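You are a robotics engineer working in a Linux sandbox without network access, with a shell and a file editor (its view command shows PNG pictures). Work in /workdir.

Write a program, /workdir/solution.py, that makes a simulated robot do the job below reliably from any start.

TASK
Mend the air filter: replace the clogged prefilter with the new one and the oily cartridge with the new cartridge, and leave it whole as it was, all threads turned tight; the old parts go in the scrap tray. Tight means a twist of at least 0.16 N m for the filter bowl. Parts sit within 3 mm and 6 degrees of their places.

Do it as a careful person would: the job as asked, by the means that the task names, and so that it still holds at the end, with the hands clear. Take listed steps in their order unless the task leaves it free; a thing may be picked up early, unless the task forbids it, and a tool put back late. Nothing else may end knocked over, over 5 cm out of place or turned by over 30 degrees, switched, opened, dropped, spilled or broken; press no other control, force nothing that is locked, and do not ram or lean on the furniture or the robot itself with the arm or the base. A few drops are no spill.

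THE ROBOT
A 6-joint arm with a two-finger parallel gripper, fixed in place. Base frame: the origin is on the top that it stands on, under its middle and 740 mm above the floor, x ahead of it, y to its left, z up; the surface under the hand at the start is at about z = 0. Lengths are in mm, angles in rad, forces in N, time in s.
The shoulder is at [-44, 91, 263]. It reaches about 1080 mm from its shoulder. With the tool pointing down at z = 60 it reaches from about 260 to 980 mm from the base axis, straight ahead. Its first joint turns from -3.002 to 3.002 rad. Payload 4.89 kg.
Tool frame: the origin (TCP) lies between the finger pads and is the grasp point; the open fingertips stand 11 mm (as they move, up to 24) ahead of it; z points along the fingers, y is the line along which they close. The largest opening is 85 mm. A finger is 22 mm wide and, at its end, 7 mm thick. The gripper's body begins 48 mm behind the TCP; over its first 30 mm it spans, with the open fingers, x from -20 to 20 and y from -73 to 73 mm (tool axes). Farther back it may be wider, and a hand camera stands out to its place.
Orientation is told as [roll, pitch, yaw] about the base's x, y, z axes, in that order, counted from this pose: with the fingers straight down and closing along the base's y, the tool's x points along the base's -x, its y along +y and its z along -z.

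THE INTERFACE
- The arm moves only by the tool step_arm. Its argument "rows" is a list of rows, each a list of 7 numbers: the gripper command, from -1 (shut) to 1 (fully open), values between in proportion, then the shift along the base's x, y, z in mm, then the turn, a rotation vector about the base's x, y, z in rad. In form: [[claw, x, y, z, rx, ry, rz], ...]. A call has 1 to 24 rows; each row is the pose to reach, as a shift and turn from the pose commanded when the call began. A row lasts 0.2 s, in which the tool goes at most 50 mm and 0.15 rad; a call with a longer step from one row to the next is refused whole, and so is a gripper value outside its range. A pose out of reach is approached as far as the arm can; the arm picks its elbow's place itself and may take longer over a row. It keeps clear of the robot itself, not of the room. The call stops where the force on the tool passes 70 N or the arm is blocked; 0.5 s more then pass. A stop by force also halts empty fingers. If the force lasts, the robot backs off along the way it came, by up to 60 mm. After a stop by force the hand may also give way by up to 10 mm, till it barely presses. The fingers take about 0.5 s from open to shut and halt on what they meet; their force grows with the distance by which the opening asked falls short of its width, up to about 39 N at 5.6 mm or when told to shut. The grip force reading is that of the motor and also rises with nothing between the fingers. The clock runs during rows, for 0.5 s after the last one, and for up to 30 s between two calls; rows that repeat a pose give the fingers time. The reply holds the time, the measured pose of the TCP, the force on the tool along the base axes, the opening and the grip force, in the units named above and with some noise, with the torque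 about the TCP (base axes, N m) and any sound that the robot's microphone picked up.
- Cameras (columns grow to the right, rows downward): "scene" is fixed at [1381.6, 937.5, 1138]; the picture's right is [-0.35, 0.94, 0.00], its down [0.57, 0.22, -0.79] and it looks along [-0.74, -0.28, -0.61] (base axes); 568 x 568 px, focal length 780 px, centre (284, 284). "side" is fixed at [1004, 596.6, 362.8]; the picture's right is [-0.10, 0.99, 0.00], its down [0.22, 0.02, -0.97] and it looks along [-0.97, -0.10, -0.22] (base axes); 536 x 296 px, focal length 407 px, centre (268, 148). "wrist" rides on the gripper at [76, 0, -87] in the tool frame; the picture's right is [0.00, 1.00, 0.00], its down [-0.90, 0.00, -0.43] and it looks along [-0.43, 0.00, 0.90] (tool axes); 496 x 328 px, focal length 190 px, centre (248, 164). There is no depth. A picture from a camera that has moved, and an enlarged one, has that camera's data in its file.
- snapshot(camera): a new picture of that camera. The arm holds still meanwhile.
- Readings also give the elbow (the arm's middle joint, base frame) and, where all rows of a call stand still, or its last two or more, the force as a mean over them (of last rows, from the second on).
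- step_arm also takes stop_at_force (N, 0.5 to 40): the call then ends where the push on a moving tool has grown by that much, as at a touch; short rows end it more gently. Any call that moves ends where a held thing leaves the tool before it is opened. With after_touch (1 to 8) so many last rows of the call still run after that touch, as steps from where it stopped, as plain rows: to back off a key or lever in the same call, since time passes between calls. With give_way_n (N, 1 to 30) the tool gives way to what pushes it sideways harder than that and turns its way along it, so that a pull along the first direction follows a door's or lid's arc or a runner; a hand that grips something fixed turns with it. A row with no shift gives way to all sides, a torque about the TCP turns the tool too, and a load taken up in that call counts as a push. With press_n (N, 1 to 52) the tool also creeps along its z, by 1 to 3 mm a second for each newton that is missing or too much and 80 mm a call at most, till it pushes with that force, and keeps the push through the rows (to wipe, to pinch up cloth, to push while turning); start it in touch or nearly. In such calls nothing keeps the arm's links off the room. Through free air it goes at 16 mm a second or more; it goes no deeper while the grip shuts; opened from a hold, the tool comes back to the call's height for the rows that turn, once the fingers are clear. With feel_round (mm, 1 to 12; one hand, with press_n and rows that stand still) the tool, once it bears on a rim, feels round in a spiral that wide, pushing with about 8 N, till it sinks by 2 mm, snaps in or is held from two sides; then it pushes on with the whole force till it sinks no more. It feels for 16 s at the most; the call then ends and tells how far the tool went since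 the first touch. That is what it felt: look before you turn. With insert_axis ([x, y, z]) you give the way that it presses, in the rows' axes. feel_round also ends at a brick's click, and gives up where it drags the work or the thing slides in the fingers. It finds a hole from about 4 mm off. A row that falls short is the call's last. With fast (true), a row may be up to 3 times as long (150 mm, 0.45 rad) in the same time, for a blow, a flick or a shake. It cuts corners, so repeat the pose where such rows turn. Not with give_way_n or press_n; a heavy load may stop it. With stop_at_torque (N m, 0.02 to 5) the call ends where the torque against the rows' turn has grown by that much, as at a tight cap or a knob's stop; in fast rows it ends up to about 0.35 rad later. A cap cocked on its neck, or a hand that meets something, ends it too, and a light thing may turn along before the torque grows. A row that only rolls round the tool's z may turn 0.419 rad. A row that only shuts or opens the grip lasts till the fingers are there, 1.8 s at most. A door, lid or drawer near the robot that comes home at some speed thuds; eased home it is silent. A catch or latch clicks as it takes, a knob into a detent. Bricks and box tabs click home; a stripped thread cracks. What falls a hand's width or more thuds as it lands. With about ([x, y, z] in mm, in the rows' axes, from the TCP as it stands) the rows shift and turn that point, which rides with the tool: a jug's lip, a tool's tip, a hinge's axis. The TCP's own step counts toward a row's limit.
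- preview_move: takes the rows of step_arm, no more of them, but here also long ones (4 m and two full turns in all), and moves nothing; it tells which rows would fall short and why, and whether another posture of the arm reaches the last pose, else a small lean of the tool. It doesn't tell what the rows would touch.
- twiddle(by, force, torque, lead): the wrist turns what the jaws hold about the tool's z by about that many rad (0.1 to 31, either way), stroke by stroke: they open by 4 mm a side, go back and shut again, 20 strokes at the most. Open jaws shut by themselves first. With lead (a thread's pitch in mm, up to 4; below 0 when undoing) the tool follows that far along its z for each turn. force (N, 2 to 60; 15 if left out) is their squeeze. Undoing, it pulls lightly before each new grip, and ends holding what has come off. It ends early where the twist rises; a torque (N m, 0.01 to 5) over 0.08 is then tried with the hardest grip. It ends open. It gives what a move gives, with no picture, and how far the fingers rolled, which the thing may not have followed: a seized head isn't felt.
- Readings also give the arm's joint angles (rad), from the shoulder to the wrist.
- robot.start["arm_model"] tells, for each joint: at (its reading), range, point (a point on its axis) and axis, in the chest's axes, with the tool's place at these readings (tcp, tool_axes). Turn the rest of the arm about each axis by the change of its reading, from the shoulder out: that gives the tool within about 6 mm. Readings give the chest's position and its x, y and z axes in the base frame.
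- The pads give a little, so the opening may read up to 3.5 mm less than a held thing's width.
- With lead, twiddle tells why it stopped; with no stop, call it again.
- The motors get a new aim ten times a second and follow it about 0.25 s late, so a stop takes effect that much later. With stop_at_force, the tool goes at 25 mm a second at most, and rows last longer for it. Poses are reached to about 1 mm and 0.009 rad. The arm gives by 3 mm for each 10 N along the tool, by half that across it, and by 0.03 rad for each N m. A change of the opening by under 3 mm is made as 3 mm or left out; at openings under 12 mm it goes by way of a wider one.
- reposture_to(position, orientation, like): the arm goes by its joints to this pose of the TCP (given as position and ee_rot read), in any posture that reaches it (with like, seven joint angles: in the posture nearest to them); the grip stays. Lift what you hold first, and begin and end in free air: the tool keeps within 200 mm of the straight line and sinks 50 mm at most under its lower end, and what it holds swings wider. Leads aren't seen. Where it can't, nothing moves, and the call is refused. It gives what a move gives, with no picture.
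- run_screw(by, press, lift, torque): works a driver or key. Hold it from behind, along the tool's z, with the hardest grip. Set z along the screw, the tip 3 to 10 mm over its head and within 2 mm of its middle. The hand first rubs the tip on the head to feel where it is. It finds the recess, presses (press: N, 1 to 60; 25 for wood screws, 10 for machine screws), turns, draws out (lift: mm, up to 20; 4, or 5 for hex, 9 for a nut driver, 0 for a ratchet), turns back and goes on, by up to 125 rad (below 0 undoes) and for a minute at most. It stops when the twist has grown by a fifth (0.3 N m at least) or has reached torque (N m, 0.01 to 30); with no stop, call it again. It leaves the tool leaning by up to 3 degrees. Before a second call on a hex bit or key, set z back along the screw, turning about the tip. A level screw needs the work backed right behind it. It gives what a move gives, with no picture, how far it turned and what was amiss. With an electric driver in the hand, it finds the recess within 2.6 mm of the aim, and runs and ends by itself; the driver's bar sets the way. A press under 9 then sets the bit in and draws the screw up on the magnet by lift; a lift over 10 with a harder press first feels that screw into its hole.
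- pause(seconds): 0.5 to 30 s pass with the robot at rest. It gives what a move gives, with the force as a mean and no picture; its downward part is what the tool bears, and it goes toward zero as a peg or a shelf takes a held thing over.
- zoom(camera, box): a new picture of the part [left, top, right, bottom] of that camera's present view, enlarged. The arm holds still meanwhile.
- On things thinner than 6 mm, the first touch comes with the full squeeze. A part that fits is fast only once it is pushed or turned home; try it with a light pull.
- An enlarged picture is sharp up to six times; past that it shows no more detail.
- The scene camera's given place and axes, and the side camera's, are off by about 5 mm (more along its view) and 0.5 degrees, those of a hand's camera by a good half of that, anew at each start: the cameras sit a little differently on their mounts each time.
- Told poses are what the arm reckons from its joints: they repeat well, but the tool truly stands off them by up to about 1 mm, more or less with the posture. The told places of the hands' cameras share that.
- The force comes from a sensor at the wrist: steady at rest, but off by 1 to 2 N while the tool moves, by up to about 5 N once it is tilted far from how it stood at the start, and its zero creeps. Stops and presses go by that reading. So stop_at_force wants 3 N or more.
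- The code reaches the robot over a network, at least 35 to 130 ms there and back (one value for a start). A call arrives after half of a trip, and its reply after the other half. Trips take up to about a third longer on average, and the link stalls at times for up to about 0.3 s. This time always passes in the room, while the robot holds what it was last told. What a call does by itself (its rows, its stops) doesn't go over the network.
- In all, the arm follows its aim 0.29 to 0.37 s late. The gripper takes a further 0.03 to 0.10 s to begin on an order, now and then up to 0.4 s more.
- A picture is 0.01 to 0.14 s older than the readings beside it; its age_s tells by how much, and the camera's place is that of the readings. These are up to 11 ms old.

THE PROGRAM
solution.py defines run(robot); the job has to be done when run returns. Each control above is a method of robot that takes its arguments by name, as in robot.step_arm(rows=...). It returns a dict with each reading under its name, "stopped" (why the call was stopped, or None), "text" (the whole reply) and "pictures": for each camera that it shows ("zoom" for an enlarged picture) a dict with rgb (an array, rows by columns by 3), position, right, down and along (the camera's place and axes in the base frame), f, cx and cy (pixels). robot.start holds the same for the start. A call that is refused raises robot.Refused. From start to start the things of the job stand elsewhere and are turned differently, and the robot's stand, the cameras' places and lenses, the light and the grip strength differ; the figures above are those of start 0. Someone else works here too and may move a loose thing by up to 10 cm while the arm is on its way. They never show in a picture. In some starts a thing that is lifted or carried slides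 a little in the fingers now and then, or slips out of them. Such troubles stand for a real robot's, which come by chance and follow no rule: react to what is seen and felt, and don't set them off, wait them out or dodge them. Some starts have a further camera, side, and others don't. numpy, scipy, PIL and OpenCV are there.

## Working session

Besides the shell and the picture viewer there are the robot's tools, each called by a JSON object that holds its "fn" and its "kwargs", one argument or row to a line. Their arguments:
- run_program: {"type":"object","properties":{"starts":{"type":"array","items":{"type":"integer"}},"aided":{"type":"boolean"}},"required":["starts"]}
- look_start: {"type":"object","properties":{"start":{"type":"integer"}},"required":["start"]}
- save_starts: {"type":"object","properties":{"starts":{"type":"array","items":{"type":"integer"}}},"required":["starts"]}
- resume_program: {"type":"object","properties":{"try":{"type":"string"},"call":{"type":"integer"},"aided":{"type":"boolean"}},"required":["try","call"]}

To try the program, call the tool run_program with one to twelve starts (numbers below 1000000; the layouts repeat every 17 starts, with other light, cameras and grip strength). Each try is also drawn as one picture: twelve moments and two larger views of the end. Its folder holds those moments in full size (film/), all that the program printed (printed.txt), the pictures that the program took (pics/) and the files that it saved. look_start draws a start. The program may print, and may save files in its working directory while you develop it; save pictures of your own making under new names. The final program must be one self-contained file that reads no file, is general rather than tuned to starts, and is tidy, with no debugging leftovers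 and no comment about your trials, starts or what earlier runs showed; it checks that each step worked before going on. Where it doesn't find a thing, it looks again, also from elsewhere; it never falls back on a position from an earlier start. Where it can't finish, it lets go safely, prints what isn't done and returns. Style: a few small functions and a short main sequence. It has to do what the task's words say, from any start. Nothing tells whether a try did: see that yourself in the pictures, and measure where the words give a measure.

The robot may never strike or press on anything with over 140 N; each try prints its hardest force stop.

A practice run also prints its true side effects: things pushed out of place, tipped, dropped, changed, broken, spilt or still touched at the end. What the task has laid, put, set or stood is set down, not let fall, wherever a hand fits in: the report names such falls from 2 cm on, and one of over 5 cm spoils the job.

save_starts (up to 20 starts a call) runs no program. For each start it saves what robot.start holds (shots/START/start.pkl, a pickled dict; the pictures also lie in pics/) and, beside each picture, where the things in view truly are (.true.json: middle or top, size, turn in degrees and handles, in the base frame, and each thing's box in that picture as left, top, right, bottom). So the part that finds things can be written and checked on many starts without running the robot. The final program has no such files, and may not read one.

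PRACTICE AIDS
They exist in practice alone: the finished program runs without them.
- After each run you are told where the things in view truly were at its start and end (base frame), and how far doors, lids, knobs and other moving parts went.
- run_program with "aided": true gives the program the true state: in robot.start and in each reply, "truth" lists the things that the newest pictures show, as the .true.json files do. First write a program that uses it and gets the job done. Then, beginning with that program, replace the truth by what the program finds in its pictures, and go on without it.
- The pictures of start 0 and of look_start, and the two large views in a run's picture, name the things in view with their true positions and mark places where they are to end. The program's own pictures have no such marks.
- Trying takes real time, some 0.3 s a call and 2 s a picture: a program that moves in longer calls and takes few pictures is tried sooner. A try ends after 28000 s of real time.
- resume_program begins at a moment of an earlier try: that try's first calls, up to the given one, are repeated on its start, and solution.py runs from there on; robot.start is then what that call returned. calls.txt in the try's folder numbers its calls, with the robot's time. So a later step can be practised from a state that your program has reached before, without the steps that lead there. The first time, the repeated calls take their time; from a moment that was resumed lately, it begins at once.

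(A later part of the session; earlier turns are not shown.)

View /tmp/a.png

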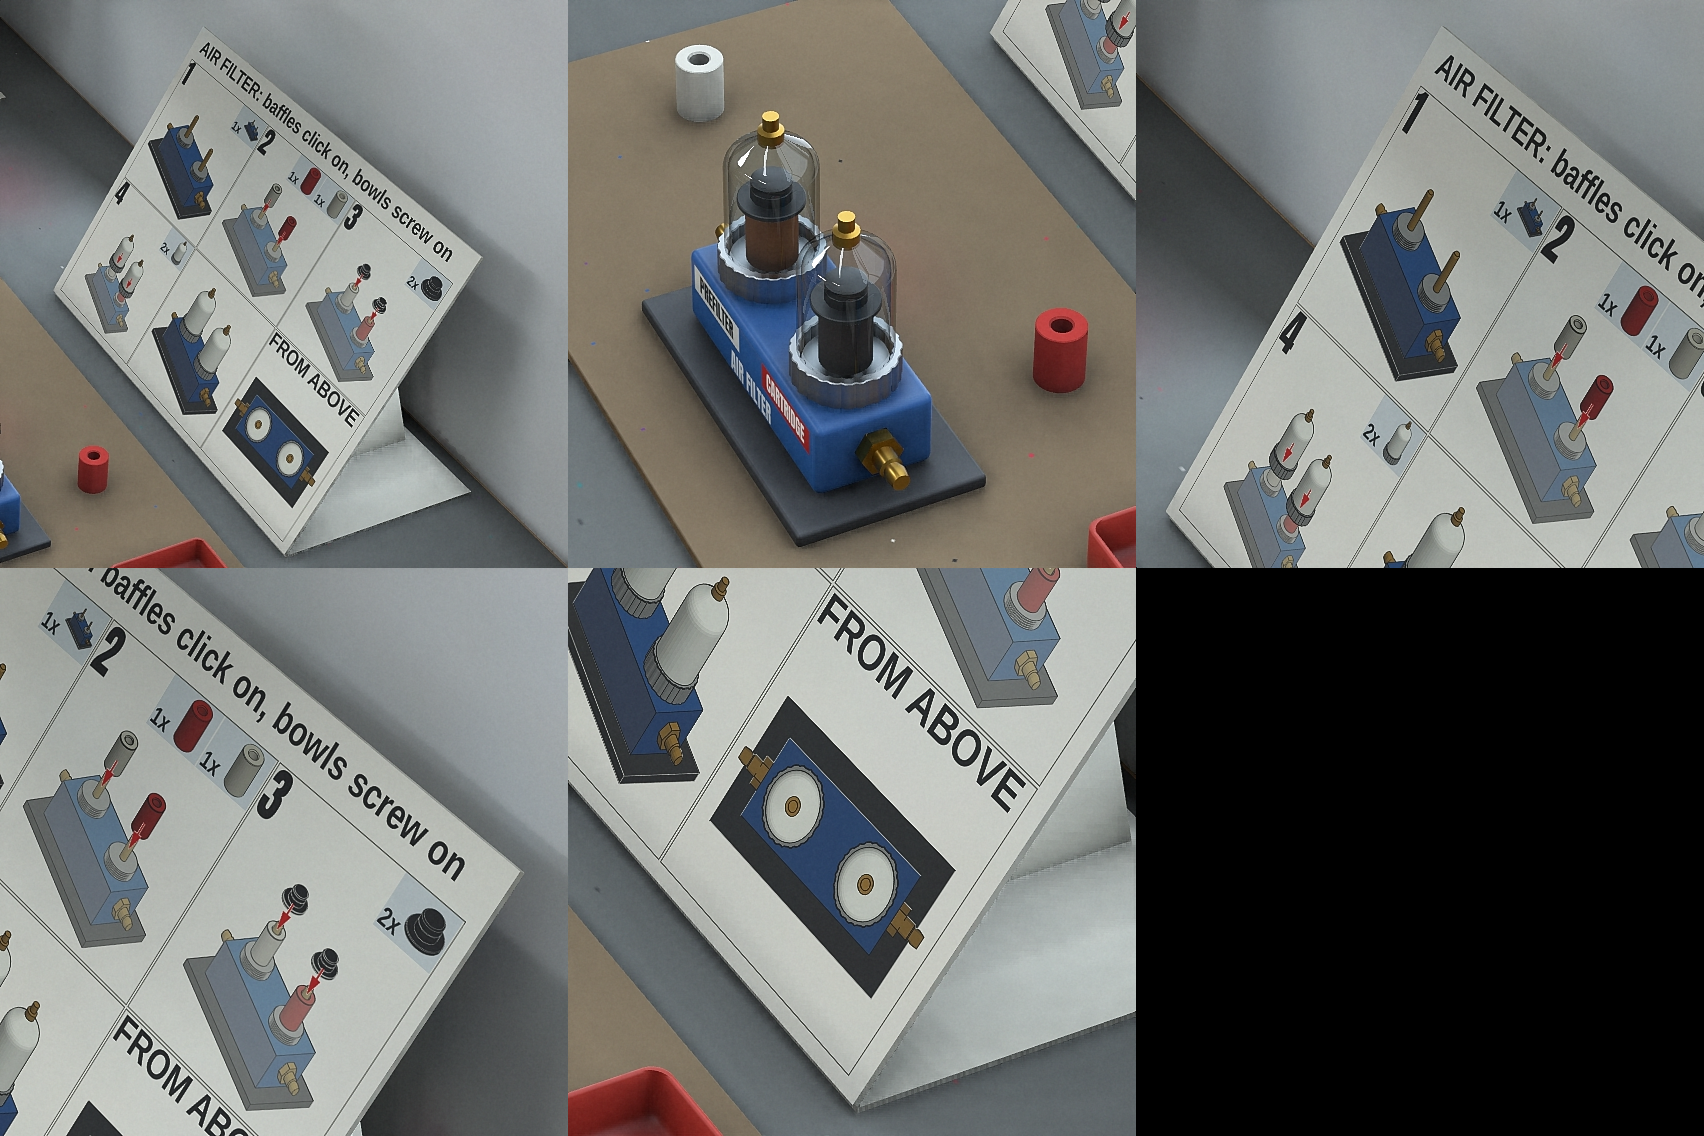

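View /tmp/b.png

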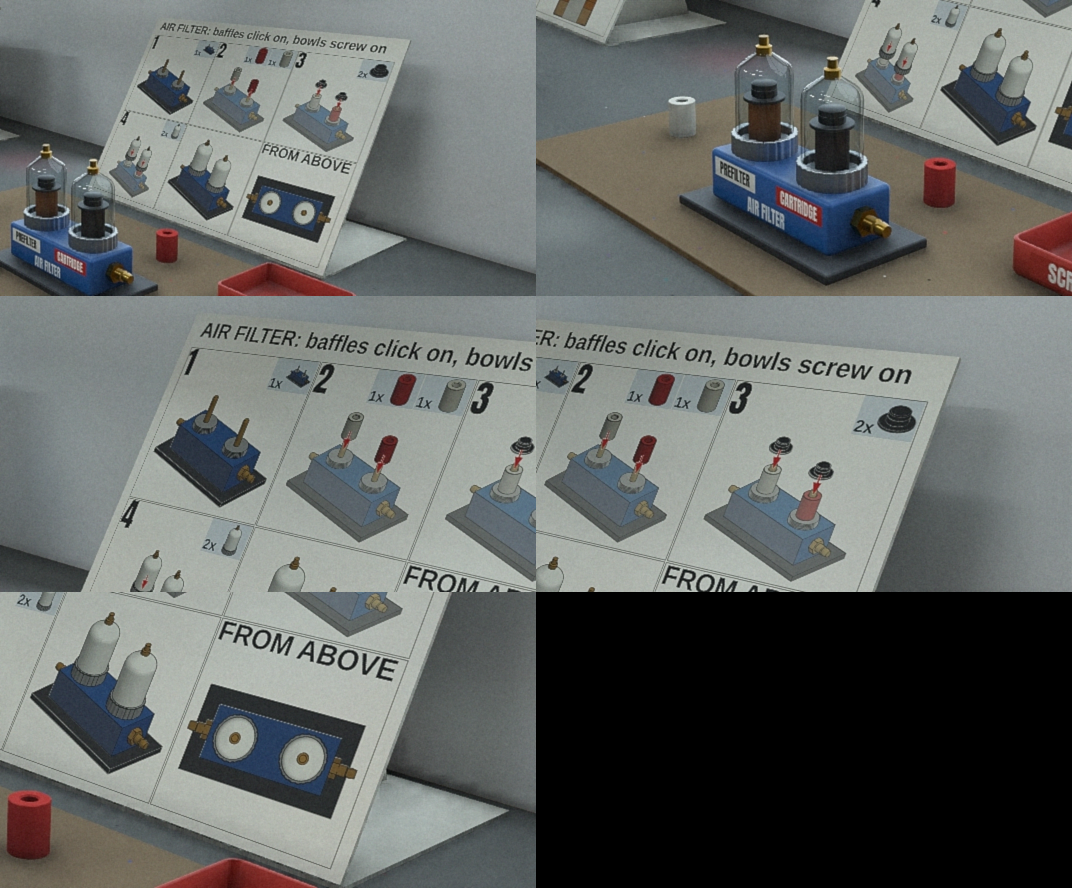

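```bash
cd /workdir; ls shots/1 shots/1/pics; python3 -c "
import pickle,json,glob,numpy as np
from PIL import Image
W=Image.new('RGB',(568*3,568*3)); W2=Image.new('RGB',(568*3,568*3)); W3=Image.new('RGB',(496*4,328*5))
for s in range(17):
    d=pickle.load(open(f'shots/{s}/start.pkl','rb'))
    print(s,d['position'],d['ee_rot'],d['joint angles'],d['chest position'],{k:(v['rgb'].shape,round(v['f']),np.round(v['position']).tolist()) for k,v in d['pictures'].items()})
    T={}
    for f in glob.glob(f'shots/{s}/pics/*.true.json'):
        for t in json.load(open(f))['things']:
            T[(t['name'],tuple(t.get('centre',t.get('top'))))]=t
    for k,t in sorted(T.items()): print('    ',k,t['size'],t['yaw'],t.get('foot_top_z'))
    im=Image.fromarray(d['pictures']['scene']['rgb']); im.thumbnail((568,568))
    (W if s<9 else W2).paste(im,(568*(s%3),568*((s%9)//3)))
    im=Image.fromarray(d['pictures']['wrist']['rgb']); im.thumbnail((496,328))
    W3.paste(im,(496*(s%4),328*(s//4)))
W.save('/tmp/a.png');W2.save('/tmp/b.png');W3.save('/tmp/c.png')
"
```

```text
shots/1:
pics
start.pkl

shots/1/pics:
000_scene.json
000_scene.png
000_scene.true.json
000_side.json
000_side.png
000_side.true.json
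000_wrist.json
000_wrist.png
000_wrist.true.json
0 [234.0, 404.4, 342.1] [0.003, -0.002, 0.0] [0.853, -0.143, 0.0, 1.972, 1.833, 1.569, 0.853] [-0.2, 0.3, 262.9] {'scene': ((568, 568, 3), 780, [1382.0, 938.0, 1138.0]), 'wrist': ((328, 496, 3), 190, [158.0, 404.0, 429.0]), 'side': ((296, 536, 3), 407, [1004.0, 597.0, 363.0])}
     ('air filter board', (171.0, 536.0, 3.0)) [620.0, 280.0, 6.0] 45.0 [0.0, 6.0]
     ('baffle', (173.0, 474.0, 107.0)) [34.0, 34.0, 14.0] 45.0 [99.0, 114.0]
     ('baffle', (233.0, 534.0, 107.0)) [34.0, 34.0, 14.0] 45.0 [99.0, 114.0]
     ('clogged prefilter', (173.0, 474.0, 82.0)) [26.0, 26.0, 34.0] 45.0 [65.0, 99.0]
     ('f scrap', (277.0, 734.0, 10.0)) [104.0, 84.0] 45.0 None
     ('filter bowl', (173.0, 474.0, 104.0)) [54.0, 54.0, 95.0] 45.0 [56.0, 151.0]
     ('filter bowl', (233.0, 534.0, 104.0)) [54.0, 54.0, 95.0] 45.0 [56.0, 151.0]
     ('filter head', (203.0, 504.0, 57.0)) [206.0, 100.0, 102.0] 45.0 [6.0, 108.0]
     ('new cartridge', (146.0, 616.0, 23.0)) [26.0, 26.0, 34.0] -91.0 [6.0, 40.0]
     ('new prefilter', (1.0, 368.0, 23.0)) [26.0, 26.0, 34.0] -68.0 [6.0, 40.0]
     ('oily cartridge', (233.0, 534.0, 82.0)) [26.0, 26.0, 34.0] 45.0 [65.0, 99.0]
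1 [-58.3, 630.2, 282.3] [0.002, 0.0, 0.0] [1.546, 0.382, 0.0, 1.536, 1.918, 1.571, 1.545] [-0.0, 0.1, 263.1] {'scene': ((568, 568, 3), 695, [674.0, 649.0, 832.0]), 'wrist': ((328, 496, 3), 190, [-135.0, 630.0, 370.0]), 'side': ((296, 536, 3), 407, [1274.0, 693.0, 583.0])}
     ('air filter board', (171.0, 536.0, 3.0)) [620.0, 280.0, 6.0] 45.0 [0.0, 6.0]
     ('air filter leaflet', (-75.0, 660.0, 133.0)) [420.0, 193.0, 265.0] 47.0 [0.0, 265.0]
     ('baffle', (173.0, 475.0, 107.0)) [34.0, 34.0, 14.0] 45.0 [99.0, 114.0]
     ('baffle', (233.0, 534.0, 107.0)) [34.0, 34.0, 14.0] 45.0 [99.0, 114.0]
     ('clogged prefilter', (173.0, 475.0, 82.0)) [26.0, 26.0, 34.0] 45.0 [65.0, 99.0]
     ('f scrap', (277.0, 734.0, 10.0)) [104.0, 84.0] 45.0 None
     ('filter bowl', (173.0, 475.0, 104.0)) [54.0, 54.0, 95.0] 45.0 [56.0, 151.0]
     ('filter bowl', (233.0, 534.0, 104.0)) [54.0, 54.0, 95.0] 45.0 [56.0, 151.0]
     ('filter head', (203.0, 504.0, 57.0)) [206.0, 100.0, 102.0] 45.0 [6.0, 108.0]
     ('new cartridge', (53.0, 435.0, 23.0)) [26.0, 26.0, 34.0] -126.0 [6.0, 40.0]
     ('new prefilter', (93.0, 412.0, 23.0)) [26.0, 26.0, 34.0] 158.0 [6.0, 40.0]
     ('oily cartridge', (233.0, 534.0, 82.0)) [26.0, 26.0, 34.0] 45.0 [65.0, 99.0]
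     ('scrap tray', (277.0, 734.0, 20.0)) [110.0, 90.0, 28.0] 45.0 [6.0, 34.0]
2 [80.8, -515.7, 294.5] [0.0, 0.0, 0.004] [-1.792, 0.086, 0.0, 1.878, 1.963, 1.571, -1.796] [0.2, 0.0, 262.9] {'scene': ((568, 568, 3), 664, [-167.0, -1132.0, 600.0]), 'wrist': ((328, 496, 3), 190, [4.0, -516.0, 382.0]), 'side': ((296, 536, 3), 407, [-435.0, -1928.0, 509.0])}
     ('air filter board', (308.0, -550.0, 3.0)) [620.0, 280.0, 6.0] -90.0 [0.0, 6.0]
     ('baffle', (263.0, -592.0, 107.0)) [34.0, 34.0, 14.0] -90.0 [99.0, 114.0]
     ('baffle', (263.0, -508.0, 107.0)) [34.0, 34.0, 14.0] -90.0 [99.0, 114.0]
     ('clogged prefilter', (263.0, -508.0, 82.0)) [26.0, 26.0, 34.0] -90.0 [65.0, 99.0]
     ('f scrap', (373.0, -765.0, 10.0)) [104.0, 84.0] -90.0 None
     ('filter bowl', (263.0, -592.0, 104.0)) [54.0, 54.0, 95.0] -90.0 [56.0, 151.0]
     ('filter bowl', (263.0, -508.0, 104.0)) [54.0, 54.0, 95.0] -90.0 [56.0, 151.0]
     ('filter head', (263.0, -550.0, 57.0)) [206.0, 100.0, 102.0] -90.0 [6.0, 108.0]
     ('new cartridge', (381.0, -477.0, 23.0)) [26.0, 26.0, 34.0] 18.0 [6.0, 40.0]
     ('new prefilter', (443.0, -296.0, 23.0)) [26.0, 26.0, 34.0] 140.0 [6.0, 40.0]
     ('oily cartridge', (263.0, -592.0, 82.0)) [26.0, 26.0, 34.0] -90.0 [65.0, 99.0]
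3 [84.8, 566.8, 296.1] [0.0, 0.0, 0.0] [1.29, 0.202, 0.0, 1.737, 1.939, 1.571, 1.29] [-0.0, 0.0, 262.9] {'scene': ((568, 568, 3), 669, [843.0, 837.0, 605.0]), 'wrist': ((328, 496, 3), 190, [8.0, 566.0, 383.0]), 'side': ((296, 536, 3), 407, [1749.0, 763.0, 435.0])}
     ('air filter board', (171.0, 536.0, 3.0)) [620.0, 280.0, 6.0] 45.0 [0.0, 6.0]
     ('air filter leaflet', (-3.0, 737.0, 133.0)) [420.0, 193.0, 265.0] 43.0 [0.0, 265.0]
     ('baffle', (173.0, 474.0, 107.0)) [34.0, 34.0, 14.0] 45.0 [99.0, 114.0]
     ('baffle', (233.0, 534.0, 107.0)) [34.0, 34.0, 14.0] 45.0 [99.0, 114.0]
     ('clogged prefilter', (173.0, 474.0, 82.0)) [26.0, 26.0, 34.0] 45.0 [65.0, 99.0]
     ('f scrap', (277.0, 734.0, 10.0)) [104.0, 84.0] 45.0 None
     ('filter bowl', (173.0, 474.0, 104.0)) [54.0, 54.0, 95.0] 45.0 [56.0, 151.0]
     ('filter bowl', (233.0, 534.0, 104.0)) [54.0, 54.0, 95.0] 45.0 [56.0, 151.0]
     ('filter head', (203.0, 504.0, 57.0)) [206.0, 100.0, 102.0] 45.0 [6.0, 108.0]
     ('new cartridge', (16.0, 532.0, 23.0)) [26.0, 26.0, 34.0] 174.0 [6.0, 40.0]
     ('new prefilter', (84.0, 364.0, 23.0)) [26.0, 26.0, 34.0] 95.0 [6.0, 40.0]
     ('oily cartridge', (233.0, 534.0, 82.0)) [26.0, 26.0, 34.0] 45.0 [65.0, 99.0]
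     ('scrap tray', (277.0, 734.0, 20.0)) [110.0, 90.0, 28.0] 45.0 [6.0, 34.0]
4 [200.2, 398.4, 329.2] [0.0, 0.0, 0.0] [0.909, -0.178, 0.0, 2.033, 1.855, 1.571, 0.909] [0.1, -0.1, 262.9] {'scene': ((568, 568, 3), 780, [1214.0, 485.0, 796.0]), 'wrist': ((328, 496, 3), 190, [124.0, 398.0, 417.0]), 'side': ((296, 536, 3), 407, [1167.0, 1052.0, 582.0])}
     ('air filter board', (171.0, 536.0, 3.0)) [620.0, 280.0, 6.0] 45.0 [0.0, 6.0]
     ('baffle', (173.0, 474.0, 107.0)) [34.0, 34.0, 14.0] 45.0 [99.0, 114.0]
     ('baffle', (233.0, 534.0, 107.0)) [34.0, 34.0, 14.0] 45.0 [99.0, 114.0]
     ('clogged prefilter', (173.0, 474.0, 82.0)) [26.0, 26.0, 34.0] 45.0 [65.0, 99.0]
     ('f scrap', (277.0, 734.0, 10.0)) [104.0, 84.0] 45.0 None
     ('filter bowl', (173.0, 474.0, 104.0)) [54.0, 54.0, 95.0] 45.0 [56.0, 151.0]
     ('filter bowl', (233.0, 534.0, 104.0)) [54.0, 54.0, 95.0] 45.0 [56.0, 151.0]
     ('filter head', (203.0, 504.0, 57.0)) [206.0, 100.0, 102.0] 45.0 [6.0, 108.0]
     ('new cartridge', (-74.0, 477.0, 23.0)) [26.0, 26.0, 34.0] 148.0 [6.0, 40.0]
     ('new prefilter', (64.0, 355.0, 23.0)) [26.0, 26.0, 34.0] 68.0 [6.0, 40.0]
     ('oily cartridge', (233.0, 534.0, 82.0)) [26.0, 26.0, 34.0] 45.0 [65.0, 99.0]
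5 [327.4, 378.0, 355.1] [0.0, 0.0, 0.002] [0.661, -0.091, 0.0, 1.89, 1.801, 1.571, 0.661] [0.1, 0.1, 263.3] {'scene': ((568, 568, 3), 780, [1016.0, 783.0, 1035.0]), 'wrist': ((328, 496, 3), 190, [251.0, 378.0, 442.0]), 'side': ((296, 536, 3), 407, [949.0, 868.0, 443.0])}
     ('air filter board', (171.0, 536.0, 3.0)) [620.0, 280.0, 6.0] 45.0 [0.0, 6.0]
     ('baffle', (173.0, 475.0, 107.0)) [34.0, 34.0, 14.0] 45.0 [99.0, 114.0]
     ('baffle', (233.0, 534.0, 107.0)) [34.0, 34.0, 14.0] 45.0 [99.0, 114.0]
     ('clogged prefilter', (173.0, 475.0, 82.0)) [26.0, 26.0, 34.0] 45.0 [65.0, 99.0]
     ('f scrap', (277.0, 734.0, 10.0)) [104.0, 84.0] 45.0 None
     ('filter bowl', (173.0, 475.0, 104.0)) [54.0, 54.0, 95.0] 45.0 [56.0, 151.0]
     ('filter bowl', (233.0, 534.0, 104.0)) [54.0, 54.0, 95.0] 45.0 [56.0, 151.0]
     ('filter head', (203.0, 504.0, 57.0)) [206.0, 100.0, 102.0] 45.0 [6.0, 108.0]
     ('new cartridge', (-2.0, 525.0, 23.0)) [26.0, 26.0, 34.0] -34.0 [6.0, 40.0]
     ('new prefilter', (126.0, 392.0, 23.0)) [26.0, 26.0, 34.0] 67.0 [6.0, 40.0]
     ('oily cartridge', (233.0, 534.0, 82.0)) [26.0, 26.0, 34.0] 45.0 [65.0, 99.0]
6 [394.5, -388.5, 346.9] [0.0, 0.0, 0.002] [-1.124, 0.037, 0.0, 1.789, 1.826, 1.571, -1.126] [-0.1, 0.0, 262.9] {'scene': ((568, 568, 3), 586, [-320.0, -1020.0, 608.0]), 'wrist': ((328, 496, 3), 190, [318.0, -389.0, 435.0]), 'side': ((296, 536, 3), 407, [-225.0, 111.0, 452.0])}
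     ('air filter board', (258.0, -500.0, 3.0)) [620.0, 280.0, 6.0] -90.0 [0.0, 6.0]
     ('air filter leaflet', (524.0, -494.0, 133.0)) [420.0, 193.0, 265.0] -89.0 [0.0, 265.0]
     ('baffle', (213.0, -542.0, 107.0)) [34.0, 34.0, 14.0] -90.0 [99.0, 114.0]
     ('baffle', (213.0, -458.0, 107.0)) [34.0, 34.0, 14.0] -90.0 [99.0, 114.0]
     ('clogged prefilter', (213.0, -458.0, 82.0)) [26.0, 26.0, 34.0] -90.0 [65.0, 99.0]
     ('f scrap', (323.0, -715.0, 10.0)) [104.0, 84.0] -90.0 None
     ('filter bowl', (213.0, -542.0, 104.0)) [54.0, 54.0, 95.0] -90.0 [56.0, 151.0]
     ('filter bowl', (213.0, -458.0, 104.0)) [54.0, 54.0, 95.0] -90.0 [56.0, 151.0]
     ('filter head', (213.0, -500.0, 57.0)) [206.0, 100.0, 102.0] -90.0 [6.0, 108.0]
     ('new cartridge', (354.0, -367.0, 23.0)) [26.0, 26.0, 34.0] 159.0 [6.0, 40.0]
     ('new prefilter', (165.0, -322.0, 23.0)) [26.0, 26.0, 34.0] 88.0 [6.0, 40.0]
     ('oily cartridge', (213.0, -542.0, 82.0)) [26.0, 26.0, 34.0] -90.0 [65.0, 99.0]
7 [478.6, -370.9, 323.9] [0.0, 0.0, -0.002] [-0.967, 0.162, 0.0, 1.709, 1.871, 1.571, -0.965] [0.2, -0.1, 263.0] {'scene': ((568, 568, 3), 780, [1519.0, 207.0, 1116.0]), 'wrist': ((328, 496, 3), 190, [402.0, -371.0, 411.0]), 'side': ((296, 536, 3), 407, [1192.0, 519.0, 418.0])}
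     ('air filter board', (350.0, -308.0, 3.0)) [620.0, 280.0, 6.0] 180.0 [0.0, 6.0]
     ('air filter leaflet', (340.0, -573.0, 133.0)) [420.0, 193.0, 265.0] 179.0 [0.0, 265.0]
     ('baffle', (308.0, -263.0, 107.0)) [34.0, 34.0, 14.0] 180.0 [99.0, 114.0]
     ('baffle', (392.0, -263.0, 107.0)) [34.0, 34.0, 14.0] 180.0 [99.0, 114.0]
     ('clogged prefilter', (392.0, -263.0, 82.0)) [26.0, 26.0, 34.0] 180.0 [65.0, 99.0]
     ('f scrap', (135.0, -373.0, 10.0)) [104.0, 84.0] 180.0 None
     ('filter bowl', (308.0, -263.0, 104.0)) [54.0, 54.0, 95.0] 180.0 [56.0, 151.0]
     ('filter bowl', (392.0, -263.0, 104.0)) [54.0, 54.0, 95.0] 180.0 [56.0, 151.0]
     ('filter head', (350.0, -263.0, 57.0)) [206.0, 100.0, 102.0] 180.0 [6.0, 108.0]
     ('new cartridge', (391.0, -399.0, 23.0)) [26.0, 26.0, 34.0] -151.0 [6.0, 40.0]
     ('new prefilter', (571.0, -240.0, 23.0)) [26.0, 26.0, 34.0] 30.0 [6.0, 40.0]
     ('oily cartridge', (308.0, -263.0, 82.0)) [26.0, 26.0, 34.0] 180.0 [65.0, 99.0]
8 [52.0, 478.0, 332.6] [0.002, 0.0, -0.005] [1.304, -0.04, 0.0, 1.902, 1.864, 1.571, 1.309] [0.1, 0.1, 263.0] {'scene': ((568, 568, 3), 780, [1089.0, 587.0, 987.0]), 'wrist': ((328, 496, 3), 190, [-25.0, 479.0, 420.0]), 'side': ((296, 536, 3), 407, [1675.0, 813.0, 736.0])}
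     ('air filter board', (171.0, 536.0, 3.0)) [620.0, 280.0, 6.0] 45.0 [0.0, 6.0]
     ('air filter leaflet', (-49.0, 695.0, 133.0)) [420.0, 193.0, 265.0] 42.0 [0.0, 265.0]
     ('baffle', (173.0, 474.0, 107.0)) [34.0, 34.0, 14.0] 45.0 [99.0, 114.0]
     ('baffle', (233.0, 534.0, 107.0)) [34.0, 34.0, 14.0] 45.0 [99.0, 114.0]
     ('clogged prefilter', (173.0, 474.0, 82.0)) [26.0, 26.0, 34.0] 45.0 [65.0, 99.0]
     ('f scrap', (277.0, 734.0, 10.0)) [104.0, 84.0] 45.0 None
     ('filter bowl', (173.0, 474.0, 104.0)) [54.0, 54.0, 95.0] 45.0 [56.0, 151.0]
     ('filter bowl', (233.0, 534.0, 104.0)) [54.0, 54.0, 95.0] 45.0 [56.0, 151.0]
     ('filter head', (203.0, 504.0, 57.0)) [206.0, 100.0, 102.0] 45.0 [6.0, 108.0]
     ('new cartridge', (148.0, 585.0, 23.0)) [26.0, 26.0, 34.0] -172.0 [6.0, 40.0]
     ('new prefilter', (52.0, 423.0, 23.0)) [26.0, 26.0, 34.0] -140.0 [6.0, 40.0]
     ('oily cartridge', (233.0, 534.0, 82.0)) [26.0, 26.0, 34.0] 45.0 [65.0, 99.0]
9 [378.7, -232.8, 376.0] [-0.002, -0.002, 0.002] [-0.977, -0.281, 0.0, 1.988, 1.71, 1.571, -0.979] [0.1, -0.0, 263.0] {'scene': ((568, 568, 3), 780, [-441.0, -1179.0, 900.0]), 'wrist': ((328, 496, 3), 190, [302.0, -233.0, 464.0]), 'side': ((296, 536, 3), 365, [55.0, -1270.0, 512.0])}
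     ('baffle', (263.0, -592.0, 107.0)) [34.0, 34.0, 14.0] -90.0 [99.0, 114.0]
     ('baffle', (263.0, -508.0, 107.0)) [34.0, 34.0, 14.0] -90.0 [99.0, 114.0]
     ('clogged prefilter', (263.0, -508.0, 82.0)) [26.0, 26.0, 34.0] -90.0 [65.0, 99.0]
     ('f scrap', (373.0, -765.0, 10.0)) [104.0, 84.0] -90.0 None
     ('filter bowl', (263.0, -592.0, 104.0)) [54.0, 54.0, 95.0] -90.0 [56.0, 151.0]
     ('filter bowl', (263.0, -508.0, 104.0)) [54.0, 54.0, 95.0] -90.0 [56.0, 151.0]
     ('new cartridge', (404.0, -403.0, 23.0)) [26.0, 26.0, 34.0] 149.0 [6.0, 40.0]
     ('new prefilter', (432.0, -309.0, 23.0)) [26.0, 26.0, 34.0] 4.0 [6.0, 40.0]
     ('oily cartridge', (263.0, -592.0, 82.0)) [26.0, 26.0, 34.0] -90.0 [65.0, 99.0]
     ('pad box', (223.0, -45.0, 14.0)) [70.0, 42.0, 28.0] -2.0 [0.0, 28.0]
10 [498.1, -397.3, 320.0] [0.0, 0.0, 0.0] [-0.965, 0.239, 0.0, 1.627, 1.866, 1.571, -0.965] [-0.1, -0.1, 263.0] {'scene': ((568, 568, 3), 616, [960.0, 63.0, 635.0]), 'wrist': ((328, 496, 3), 190, [422.0, -397.0, 407.0]), 'side': ((296, 536, 3), 407, [1536.0, 564.0, 830.0])}
     ('air filter board', (350.0, -258.0, 3.0)) [620.0, 280.0, 6.0] 180.0 [0.0, 6.0]
     ('air filter leaflet', (322.0, -523.0, 133.0)) [420.0, 193.0, 265.0] 177.0 [0.0, 265.0]
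     ('baffle', (308.0, -213.0, 107.0)) [34.0, 34.0, 14.0] 180.0 [99.0, 114.0]
     ('baffle', (392.0, -213.0, 107.0)) [34.0, 34.0, 14.0] 180.0 [99.0, 114.0]
     ('clogged prefilter', (392.0, -213.0, 82.0)) [26.0, 26.0, 34.0] 180.0 [65.0, 99.0]
     ('f scrap', (135.0, -323.0, 10.0)) [104.0, 84.0] 180.0 None
     ('filter bowl', (308.0, -213.0, 104.0)) [54.0, 54.0, 95.0] 180.0 [56.0, 151.0]
     ('filter bowl', (392.0, -213.0, 104.0)) [54.0, 54.0, 95.0] 180.0 [56.0, 151.0]
     ('filter head', (350.0, -213.0, 57.0)) [206.0, 100.0, 102.0] 180.0 [6.0, 108.0]
     ('new cartridge', (500.0, -336.0, 23.0)) [26.0, 26.0, 34.0] -144.0 [6.0, 40.0]
     ('new prefilter', (576.0, -376.0, 23.0)) [26.0, 26.0, 34.0] 3.0 [6.0, 40.0]
     ('oily cartridge', (308.0, -213.0, 82.0)) [26.0, 26.0, 34.0] 180.0 [65.0, 99.0]
11 [20.1, -605.5, 272.6] [0.0, 0.0, 0.0] [-1.861, 0.312, 0.0, 1.658, 1.97, 1.571, -1.861] [0.2, -0.0, 263.1] {'scene': ((568, 568, 3), 780, [-48.0, -1175.0, 627.0]), 'wrist': ((328, 496, 3), 190, [-56.0, -606.0, 360.0]), 'side': ((296, 536, 3), 407, [-510.0, -1822.0, 701.0])}
     ('air filter board', (308.0, -550.0, 3.0)) [620.0, 280.0, 6.0] -90.0 [0.0, 6.0]
     ('baffle', (263.0, -592.0, 107.0)) [34.0, 34.0, 14.0] -90.0 [99.0, 114.0]
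     ('baffle', (263.0, -508.0, 107.0)) [34.0, 34.0, 14.0] -90.0 [99.0, 114.0]
     ('clogged prefilter', (263.0, -508.0, 82.0)) [26.0, 26.0, 34.0] -90.0 [65.0, 99.0]
     ('f scrap', (373.0, -765.0, 10.0)) [104.0, 84.0] -90.0 None
     ('filter bowl', (263.0, -592.0, 104.0)) [54.0, 54.0, 95.0] -90.0 [56.0, 151.0]
     ('filter bowl', (263.0, -508.0, 104.0)) [54.0, 54.0, 95.0] -90.0 [56.0, 151.0]
     ('filter head', (263.0, -550.0, 57.0)) [206.0, 100.0, 102.0] -90.0 [6.0, 108.0]
     ('new cartridge', (430.0, -422.0, 23.0)) [26.0, 26.0, 34.0] -174.0 [6.0, 40.0]
     ('new prefilter', (432.0, -294.0, 23.0)) [26.0, 26.0, 34.0] 161.0 [6.0, 40.0]
     ('oily cartridge', (263.0, -592.0, 82.0)) [26.0, 26.0, 34.0] -90.0 [65.0, 99.0]
12 [73.3, 473.2, 293.1] [0.0, 0.0, 0.0] [1.255, -0.017, 0.0, 1.988, 1.97, 1.571, 1.257] [0.0, 0.2, 263.1] {'scene': ((568, 568, 3), 584, [710.0, 565.0, 846.0]), 'wrist': ((328, 496, 3), 190, [-3.0, 474.0, 381.0]), 'side': ((296, 536, 3), 407, [960.0, 831.0, 362.0])}
     ('air filter board', (171.0, 536.0, 3.0)) [620.0, 280.0, 6.0] 45.0 [0.0, 6.0]
     ('air filter leaflet', (20.0, 756.0, 133.0)) [420.0, 193.0, 265.0] 44.0 [0.0, 265.0]
     ('baffle', (173.0, 474.0, 107.0)) [34.0, 34.0, 14.0] 45.0 [99.0, 114.0]
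     ('baffle', (233.0, 534.0, 107.0)) [34.0, 34.0, 14.0] 45.0 [99.0, 114.0]
     ('clogged prefilter', (173.0, 474.0, 82.0)) [26.0, 26.0, 34.0] 45.0 [65.0, 99.0]
     ('f scrap', (277.0, 734.0, 10.0)) [104.0, 84.0] 45.0 None
     ('filter bowl', (173.0, 474.0, 104.0)) [54.0, 54.0, 95.0] 45.0 [56.0, 151.0]
     ('filter bowl', (233.0, 534.0, 104.0)) [54.0, 54.0, 95.0] 45.0 [56.0, 151.0]
     ('filter head', (203.0, 504.0, 57.0)) [206.0, 100.0, 102.0] 45.0 [6.0, 108.0]
     ('new cartridge', (33.0, 548.0, 23.0)) [26.0, 26.0, 34.0] -153.0 [6.0, 40.0]
     ('new prefilter', (98.0, 365.0, 23.0)) [26.0, 26.0, 34.0] -78.0 [6.0, 40.0]
     ('oily cartridge', (233.0, 534.0, 82.0)) [26.0, 26.0, 34.0] 45.0 [65.0, 99.0]
     ('scrap tray', (277.0, 734.0, 20.0)) [110.0, 90.0, 28.0] 45.0 [6.0, 34.0]
13 [532.5, -347.9, 365.1] [0.0, 0.0, 0.0] [-0.866, 0.202, 0.0, 1.553, 1.756, 1.571, -0.866] [-0.2, 0.0, 263.1] {'scene': ((568, 568, 3), 678, [901.0, 239.0, 670.0]), 'wrist': ((328, 496, 3), 190, [456.0, -348.0, 452.0]), 'side': ((296, 536, 3), 407, [1484.0, 143.0, 413.0])}
     ('air filter board', (350.0, -258.0, 3.0)) [620.0, 280.0, 6.0] 180.0 [0.0, 6.0]
     ('air filter leaflet', (321.0, -525.0, 133.0)) [420.0, 193.0, 265.0] 178.0 [0.0, 265.0]
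     ('baffle', (308.0, -213.0, 107.0)) [34.0, 34.0, 14.0] 180.0 [99.0, 114.0]
     ('baffle', (392.0, -213.0, 107.0)) [34.0, 34.0, 14.0] 180.0 [99.0, 114.0]
     ('clogged prefilter', (392.0, -213.0, 82.0)) [26.0, 26.0, 34.0] 180.0 [65.0, 99.0]
     ('f scrap', (135.0, -323.0, 10.0)) [104.0, 84.0] 180.0 None
     ('filter bowl', (308.0, -213.0, 104.0)) [54.0, 54.0, 95.0] 180.0 [56.0, 151.0]
     ('filter bowl', (392.0, -213.0, 104.0)) [54.0, 54.0, 95.0] 180.0 [56.0, 151.0]
     ('filter head', (350.0, -213.0, 57.0)) [206.0, 100.0, 102.0] 180.0 [6.0, 108.0]
     ('new cartridge', (352.0, -354.0, 23.0)) [26.0, 26.0, 34.0] 69.0 [6.0, 40.0]
     ('new prefilter', (646.0, -272.0, 23.0)) [26.0, 26.0, 34.0] -40.0 [6.0, 40.0]
     ('oily cartridge', (308.0, -213.0, 82.0)) [26.0, 26.0, 34.0] 180.0 [65.0, 99.0]
14 [-189.8, 489.9, 342.7] [0.0, 0.0, -0.002] [1.796, 0.129, 0.0, 1.698, 1.827, 1.571, 1.798] [-0.2, -0.1, 263.0] {'scene': ((568, 568, 3), 634, [681.0, 618.0, 889.0]), 'wrist': ((328, 496, 3), 190, [-267.0, 490.0, 430.0]), 'side': ((296, 536, 3), 407, [1311.0, 762.0, 557.0])}
     ('air filter leaflet', (7.0, 753.0, 133.0)) [420.0, 193.0, 265.0] 45.0 [0.0, 265.0]
     ('baffle', (173.0, 474.0, 107.0)) [34.0, 34.0, 14.0] 45.0 [99.0, 114.0]
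     ('baffle', (233.0, 534.0, 107.0)) [34.0, 34.0, 14.0] 45.0 [99.0, 114.0]
     ('clogged prefilter', (173.0, 474.0, 82.0)) [26.0, 26.0, 34.0] 45.0 [65.0, 99.0]
     ('f scrap', (277.0, 734.0, 10.0)) [104.0, 84.0] 45.0 None
     ('filter bowl', (173.0, 474.0, 104.0)) [54.0, 54.0, 95.0] 45.0 [56.0, 151.0]
     ('filter bowl', (233.0, 534.0, 104.0)) [54.0, 54.0, 95.0] 45.0 [56.0, 151.0]
     ('new cartridge', (122.0, 558.0, 23.0)) [26.0, 26.0, 34.0] -144.0 [6.0, 40.0]
     ('new prefilter', (106.0, 399.0, 23.0)) [26.0, 26.0, 34.0] -131.0 [6.0, 40.0]
     ('oily cartridge', (233.0, 534.0, 82.0)) [26.0, 26.0, 34.0] 45.0 [65.0, 99.0]
15 [236.7, 474.1, 291.8] [0.0, 0.0, 0.0] [0.946, 0.065, 0.0, 1.909, 1.972, 1.571, 0.946] [-0.1, 0.2, 262.9] {'scene': ((568, 568, 3), 780, [1145.0, 462.0, 886.0]), 'wrist': ((328, 496, 3), 190, [160.0, 474.0, 379.0]), 'side': ((296, 536, 3), 407, [1654.0, 838.0, 707.0])}
     ('air filter board', (171.0, 536.0, 3.0)) [620.0, 280.0, 6.0] 45.0 [0.0, 6.0]
     ('air filter leaflet', (52.0, 793.0, 133.0)) [420.0, 193.0, 265.0] 42.0 [0.0, 265.0]
     ('baffle', (173.0, 474.0, 107.0)) [34.0, 34.0, 14.0] 45.0 [99.0, 114.0]
     ('baffle', (233.0, 534.0, 107.0)) [34.0, 34.0, 14.0] 45.0 [99.0, 114.0]
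     ('clogged prefilter', (173.0, 474.0, 82.0)) [26.0, 26.0, 34.0] 45.0 [65.0, 99.0]
     ('f scrap', (277.0, 734.0, 10.0)) [104.0, 84.0] 45.0 None
     ('filter bowl', (173.0, 474.0, 104.0)) [54.0, 54.0, 95.0] 45.0 [56.0, 151.0]
     ('filter bowl', (233.0, 534.0, 104.0)) [54.0, 54.0, 95.0] 45.0 [56.0, 151.0]
     ('filter head', (203.0, 504.0, 57.0)) [206.0, 100.0, 102.0] 45.0 [6.0, 108.0]
     ('new cartridge', (47.0, 530.0, 23.0)) [26.0, 26.0, 34.0] 107.0 [6.0, 40.0]
     ('new prefilter', (33.0, 375.0, 23.0)) [26.0, 26.0, 34.0] 151.0 [6.0, 40.0]
     ('oily cartridge', (233.0, 534.0, 82.0)) [26.0, 26.0, 34.0] 45.0 [65.0, 99.0]
     ('scrap tray', (277.0, 734.0, 20.0)) [110.0, 90.0, 28.0] 45.0 [6.0, 34.0]
16 [383.1, 293.9, 345.5] [0.0, 0.002, 0.002] [0.426, -0.152, 0.0, 1.97, 1.817, 1.571, 0.424] [-0.1, -0.0, 263.1] {'scene': ((568, 568, 3), 780, [1103.0, 602.0, 955.0]), 'wrist': ((328, 496, 3), 190, [307.0, 294.0, 433.0]), 'side': ((296, 536, 3), 407, [1034.0, 501.0, 322.0])}
     ('baffle', (173.0, 475.0, 107.0)) [34.0, 34.0, 14.0] 45.0 [99.0, 114.0]
     ('baffle', (233.0, 534.0, 107.0)) [34.0, 34.0, 14.0] 45.0 [99.0, 114.0]
     ('clogged prefilter', (173.0, 475.0, 82.0)) [26.0, 26.0, 34.0] 45.0 [65.0, 99.0]
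     ('f scrap', (277.0, 734.0, 10.0)) [104.0, 84.0] 45.0 None
     ('filter bowl', (173.0, 475.0, 104.0)) [54.0, 54.0, 95.0] 45.0 [56.0, 151.0]
     ('filter bowl', (233.0, 534.0, 104.0)) [54.0, 54.0, 95.0] 45.0 [56.0, 151.0]
     ('filter head', (203.0, 504.0, 57.0)) [206.0, 100.0, 102.0] 45.0 [6.0, 108.0]
     ('new cartridge', (30.0, 406.0, 23.0)) [26.0, 26.0, 34.0] 128.0 [6.0, 40.0]
     ('new prefilter', (121.0, 392.0, 23.0)) [26.0, 26.0, 34.0] -29.0 [6.0, 40.0]
     ('oily cartridge', (233.0, 534.0, 82.0)) [26.0, 26.0, 34.0] 45.0 [65.0, 99.0]
```

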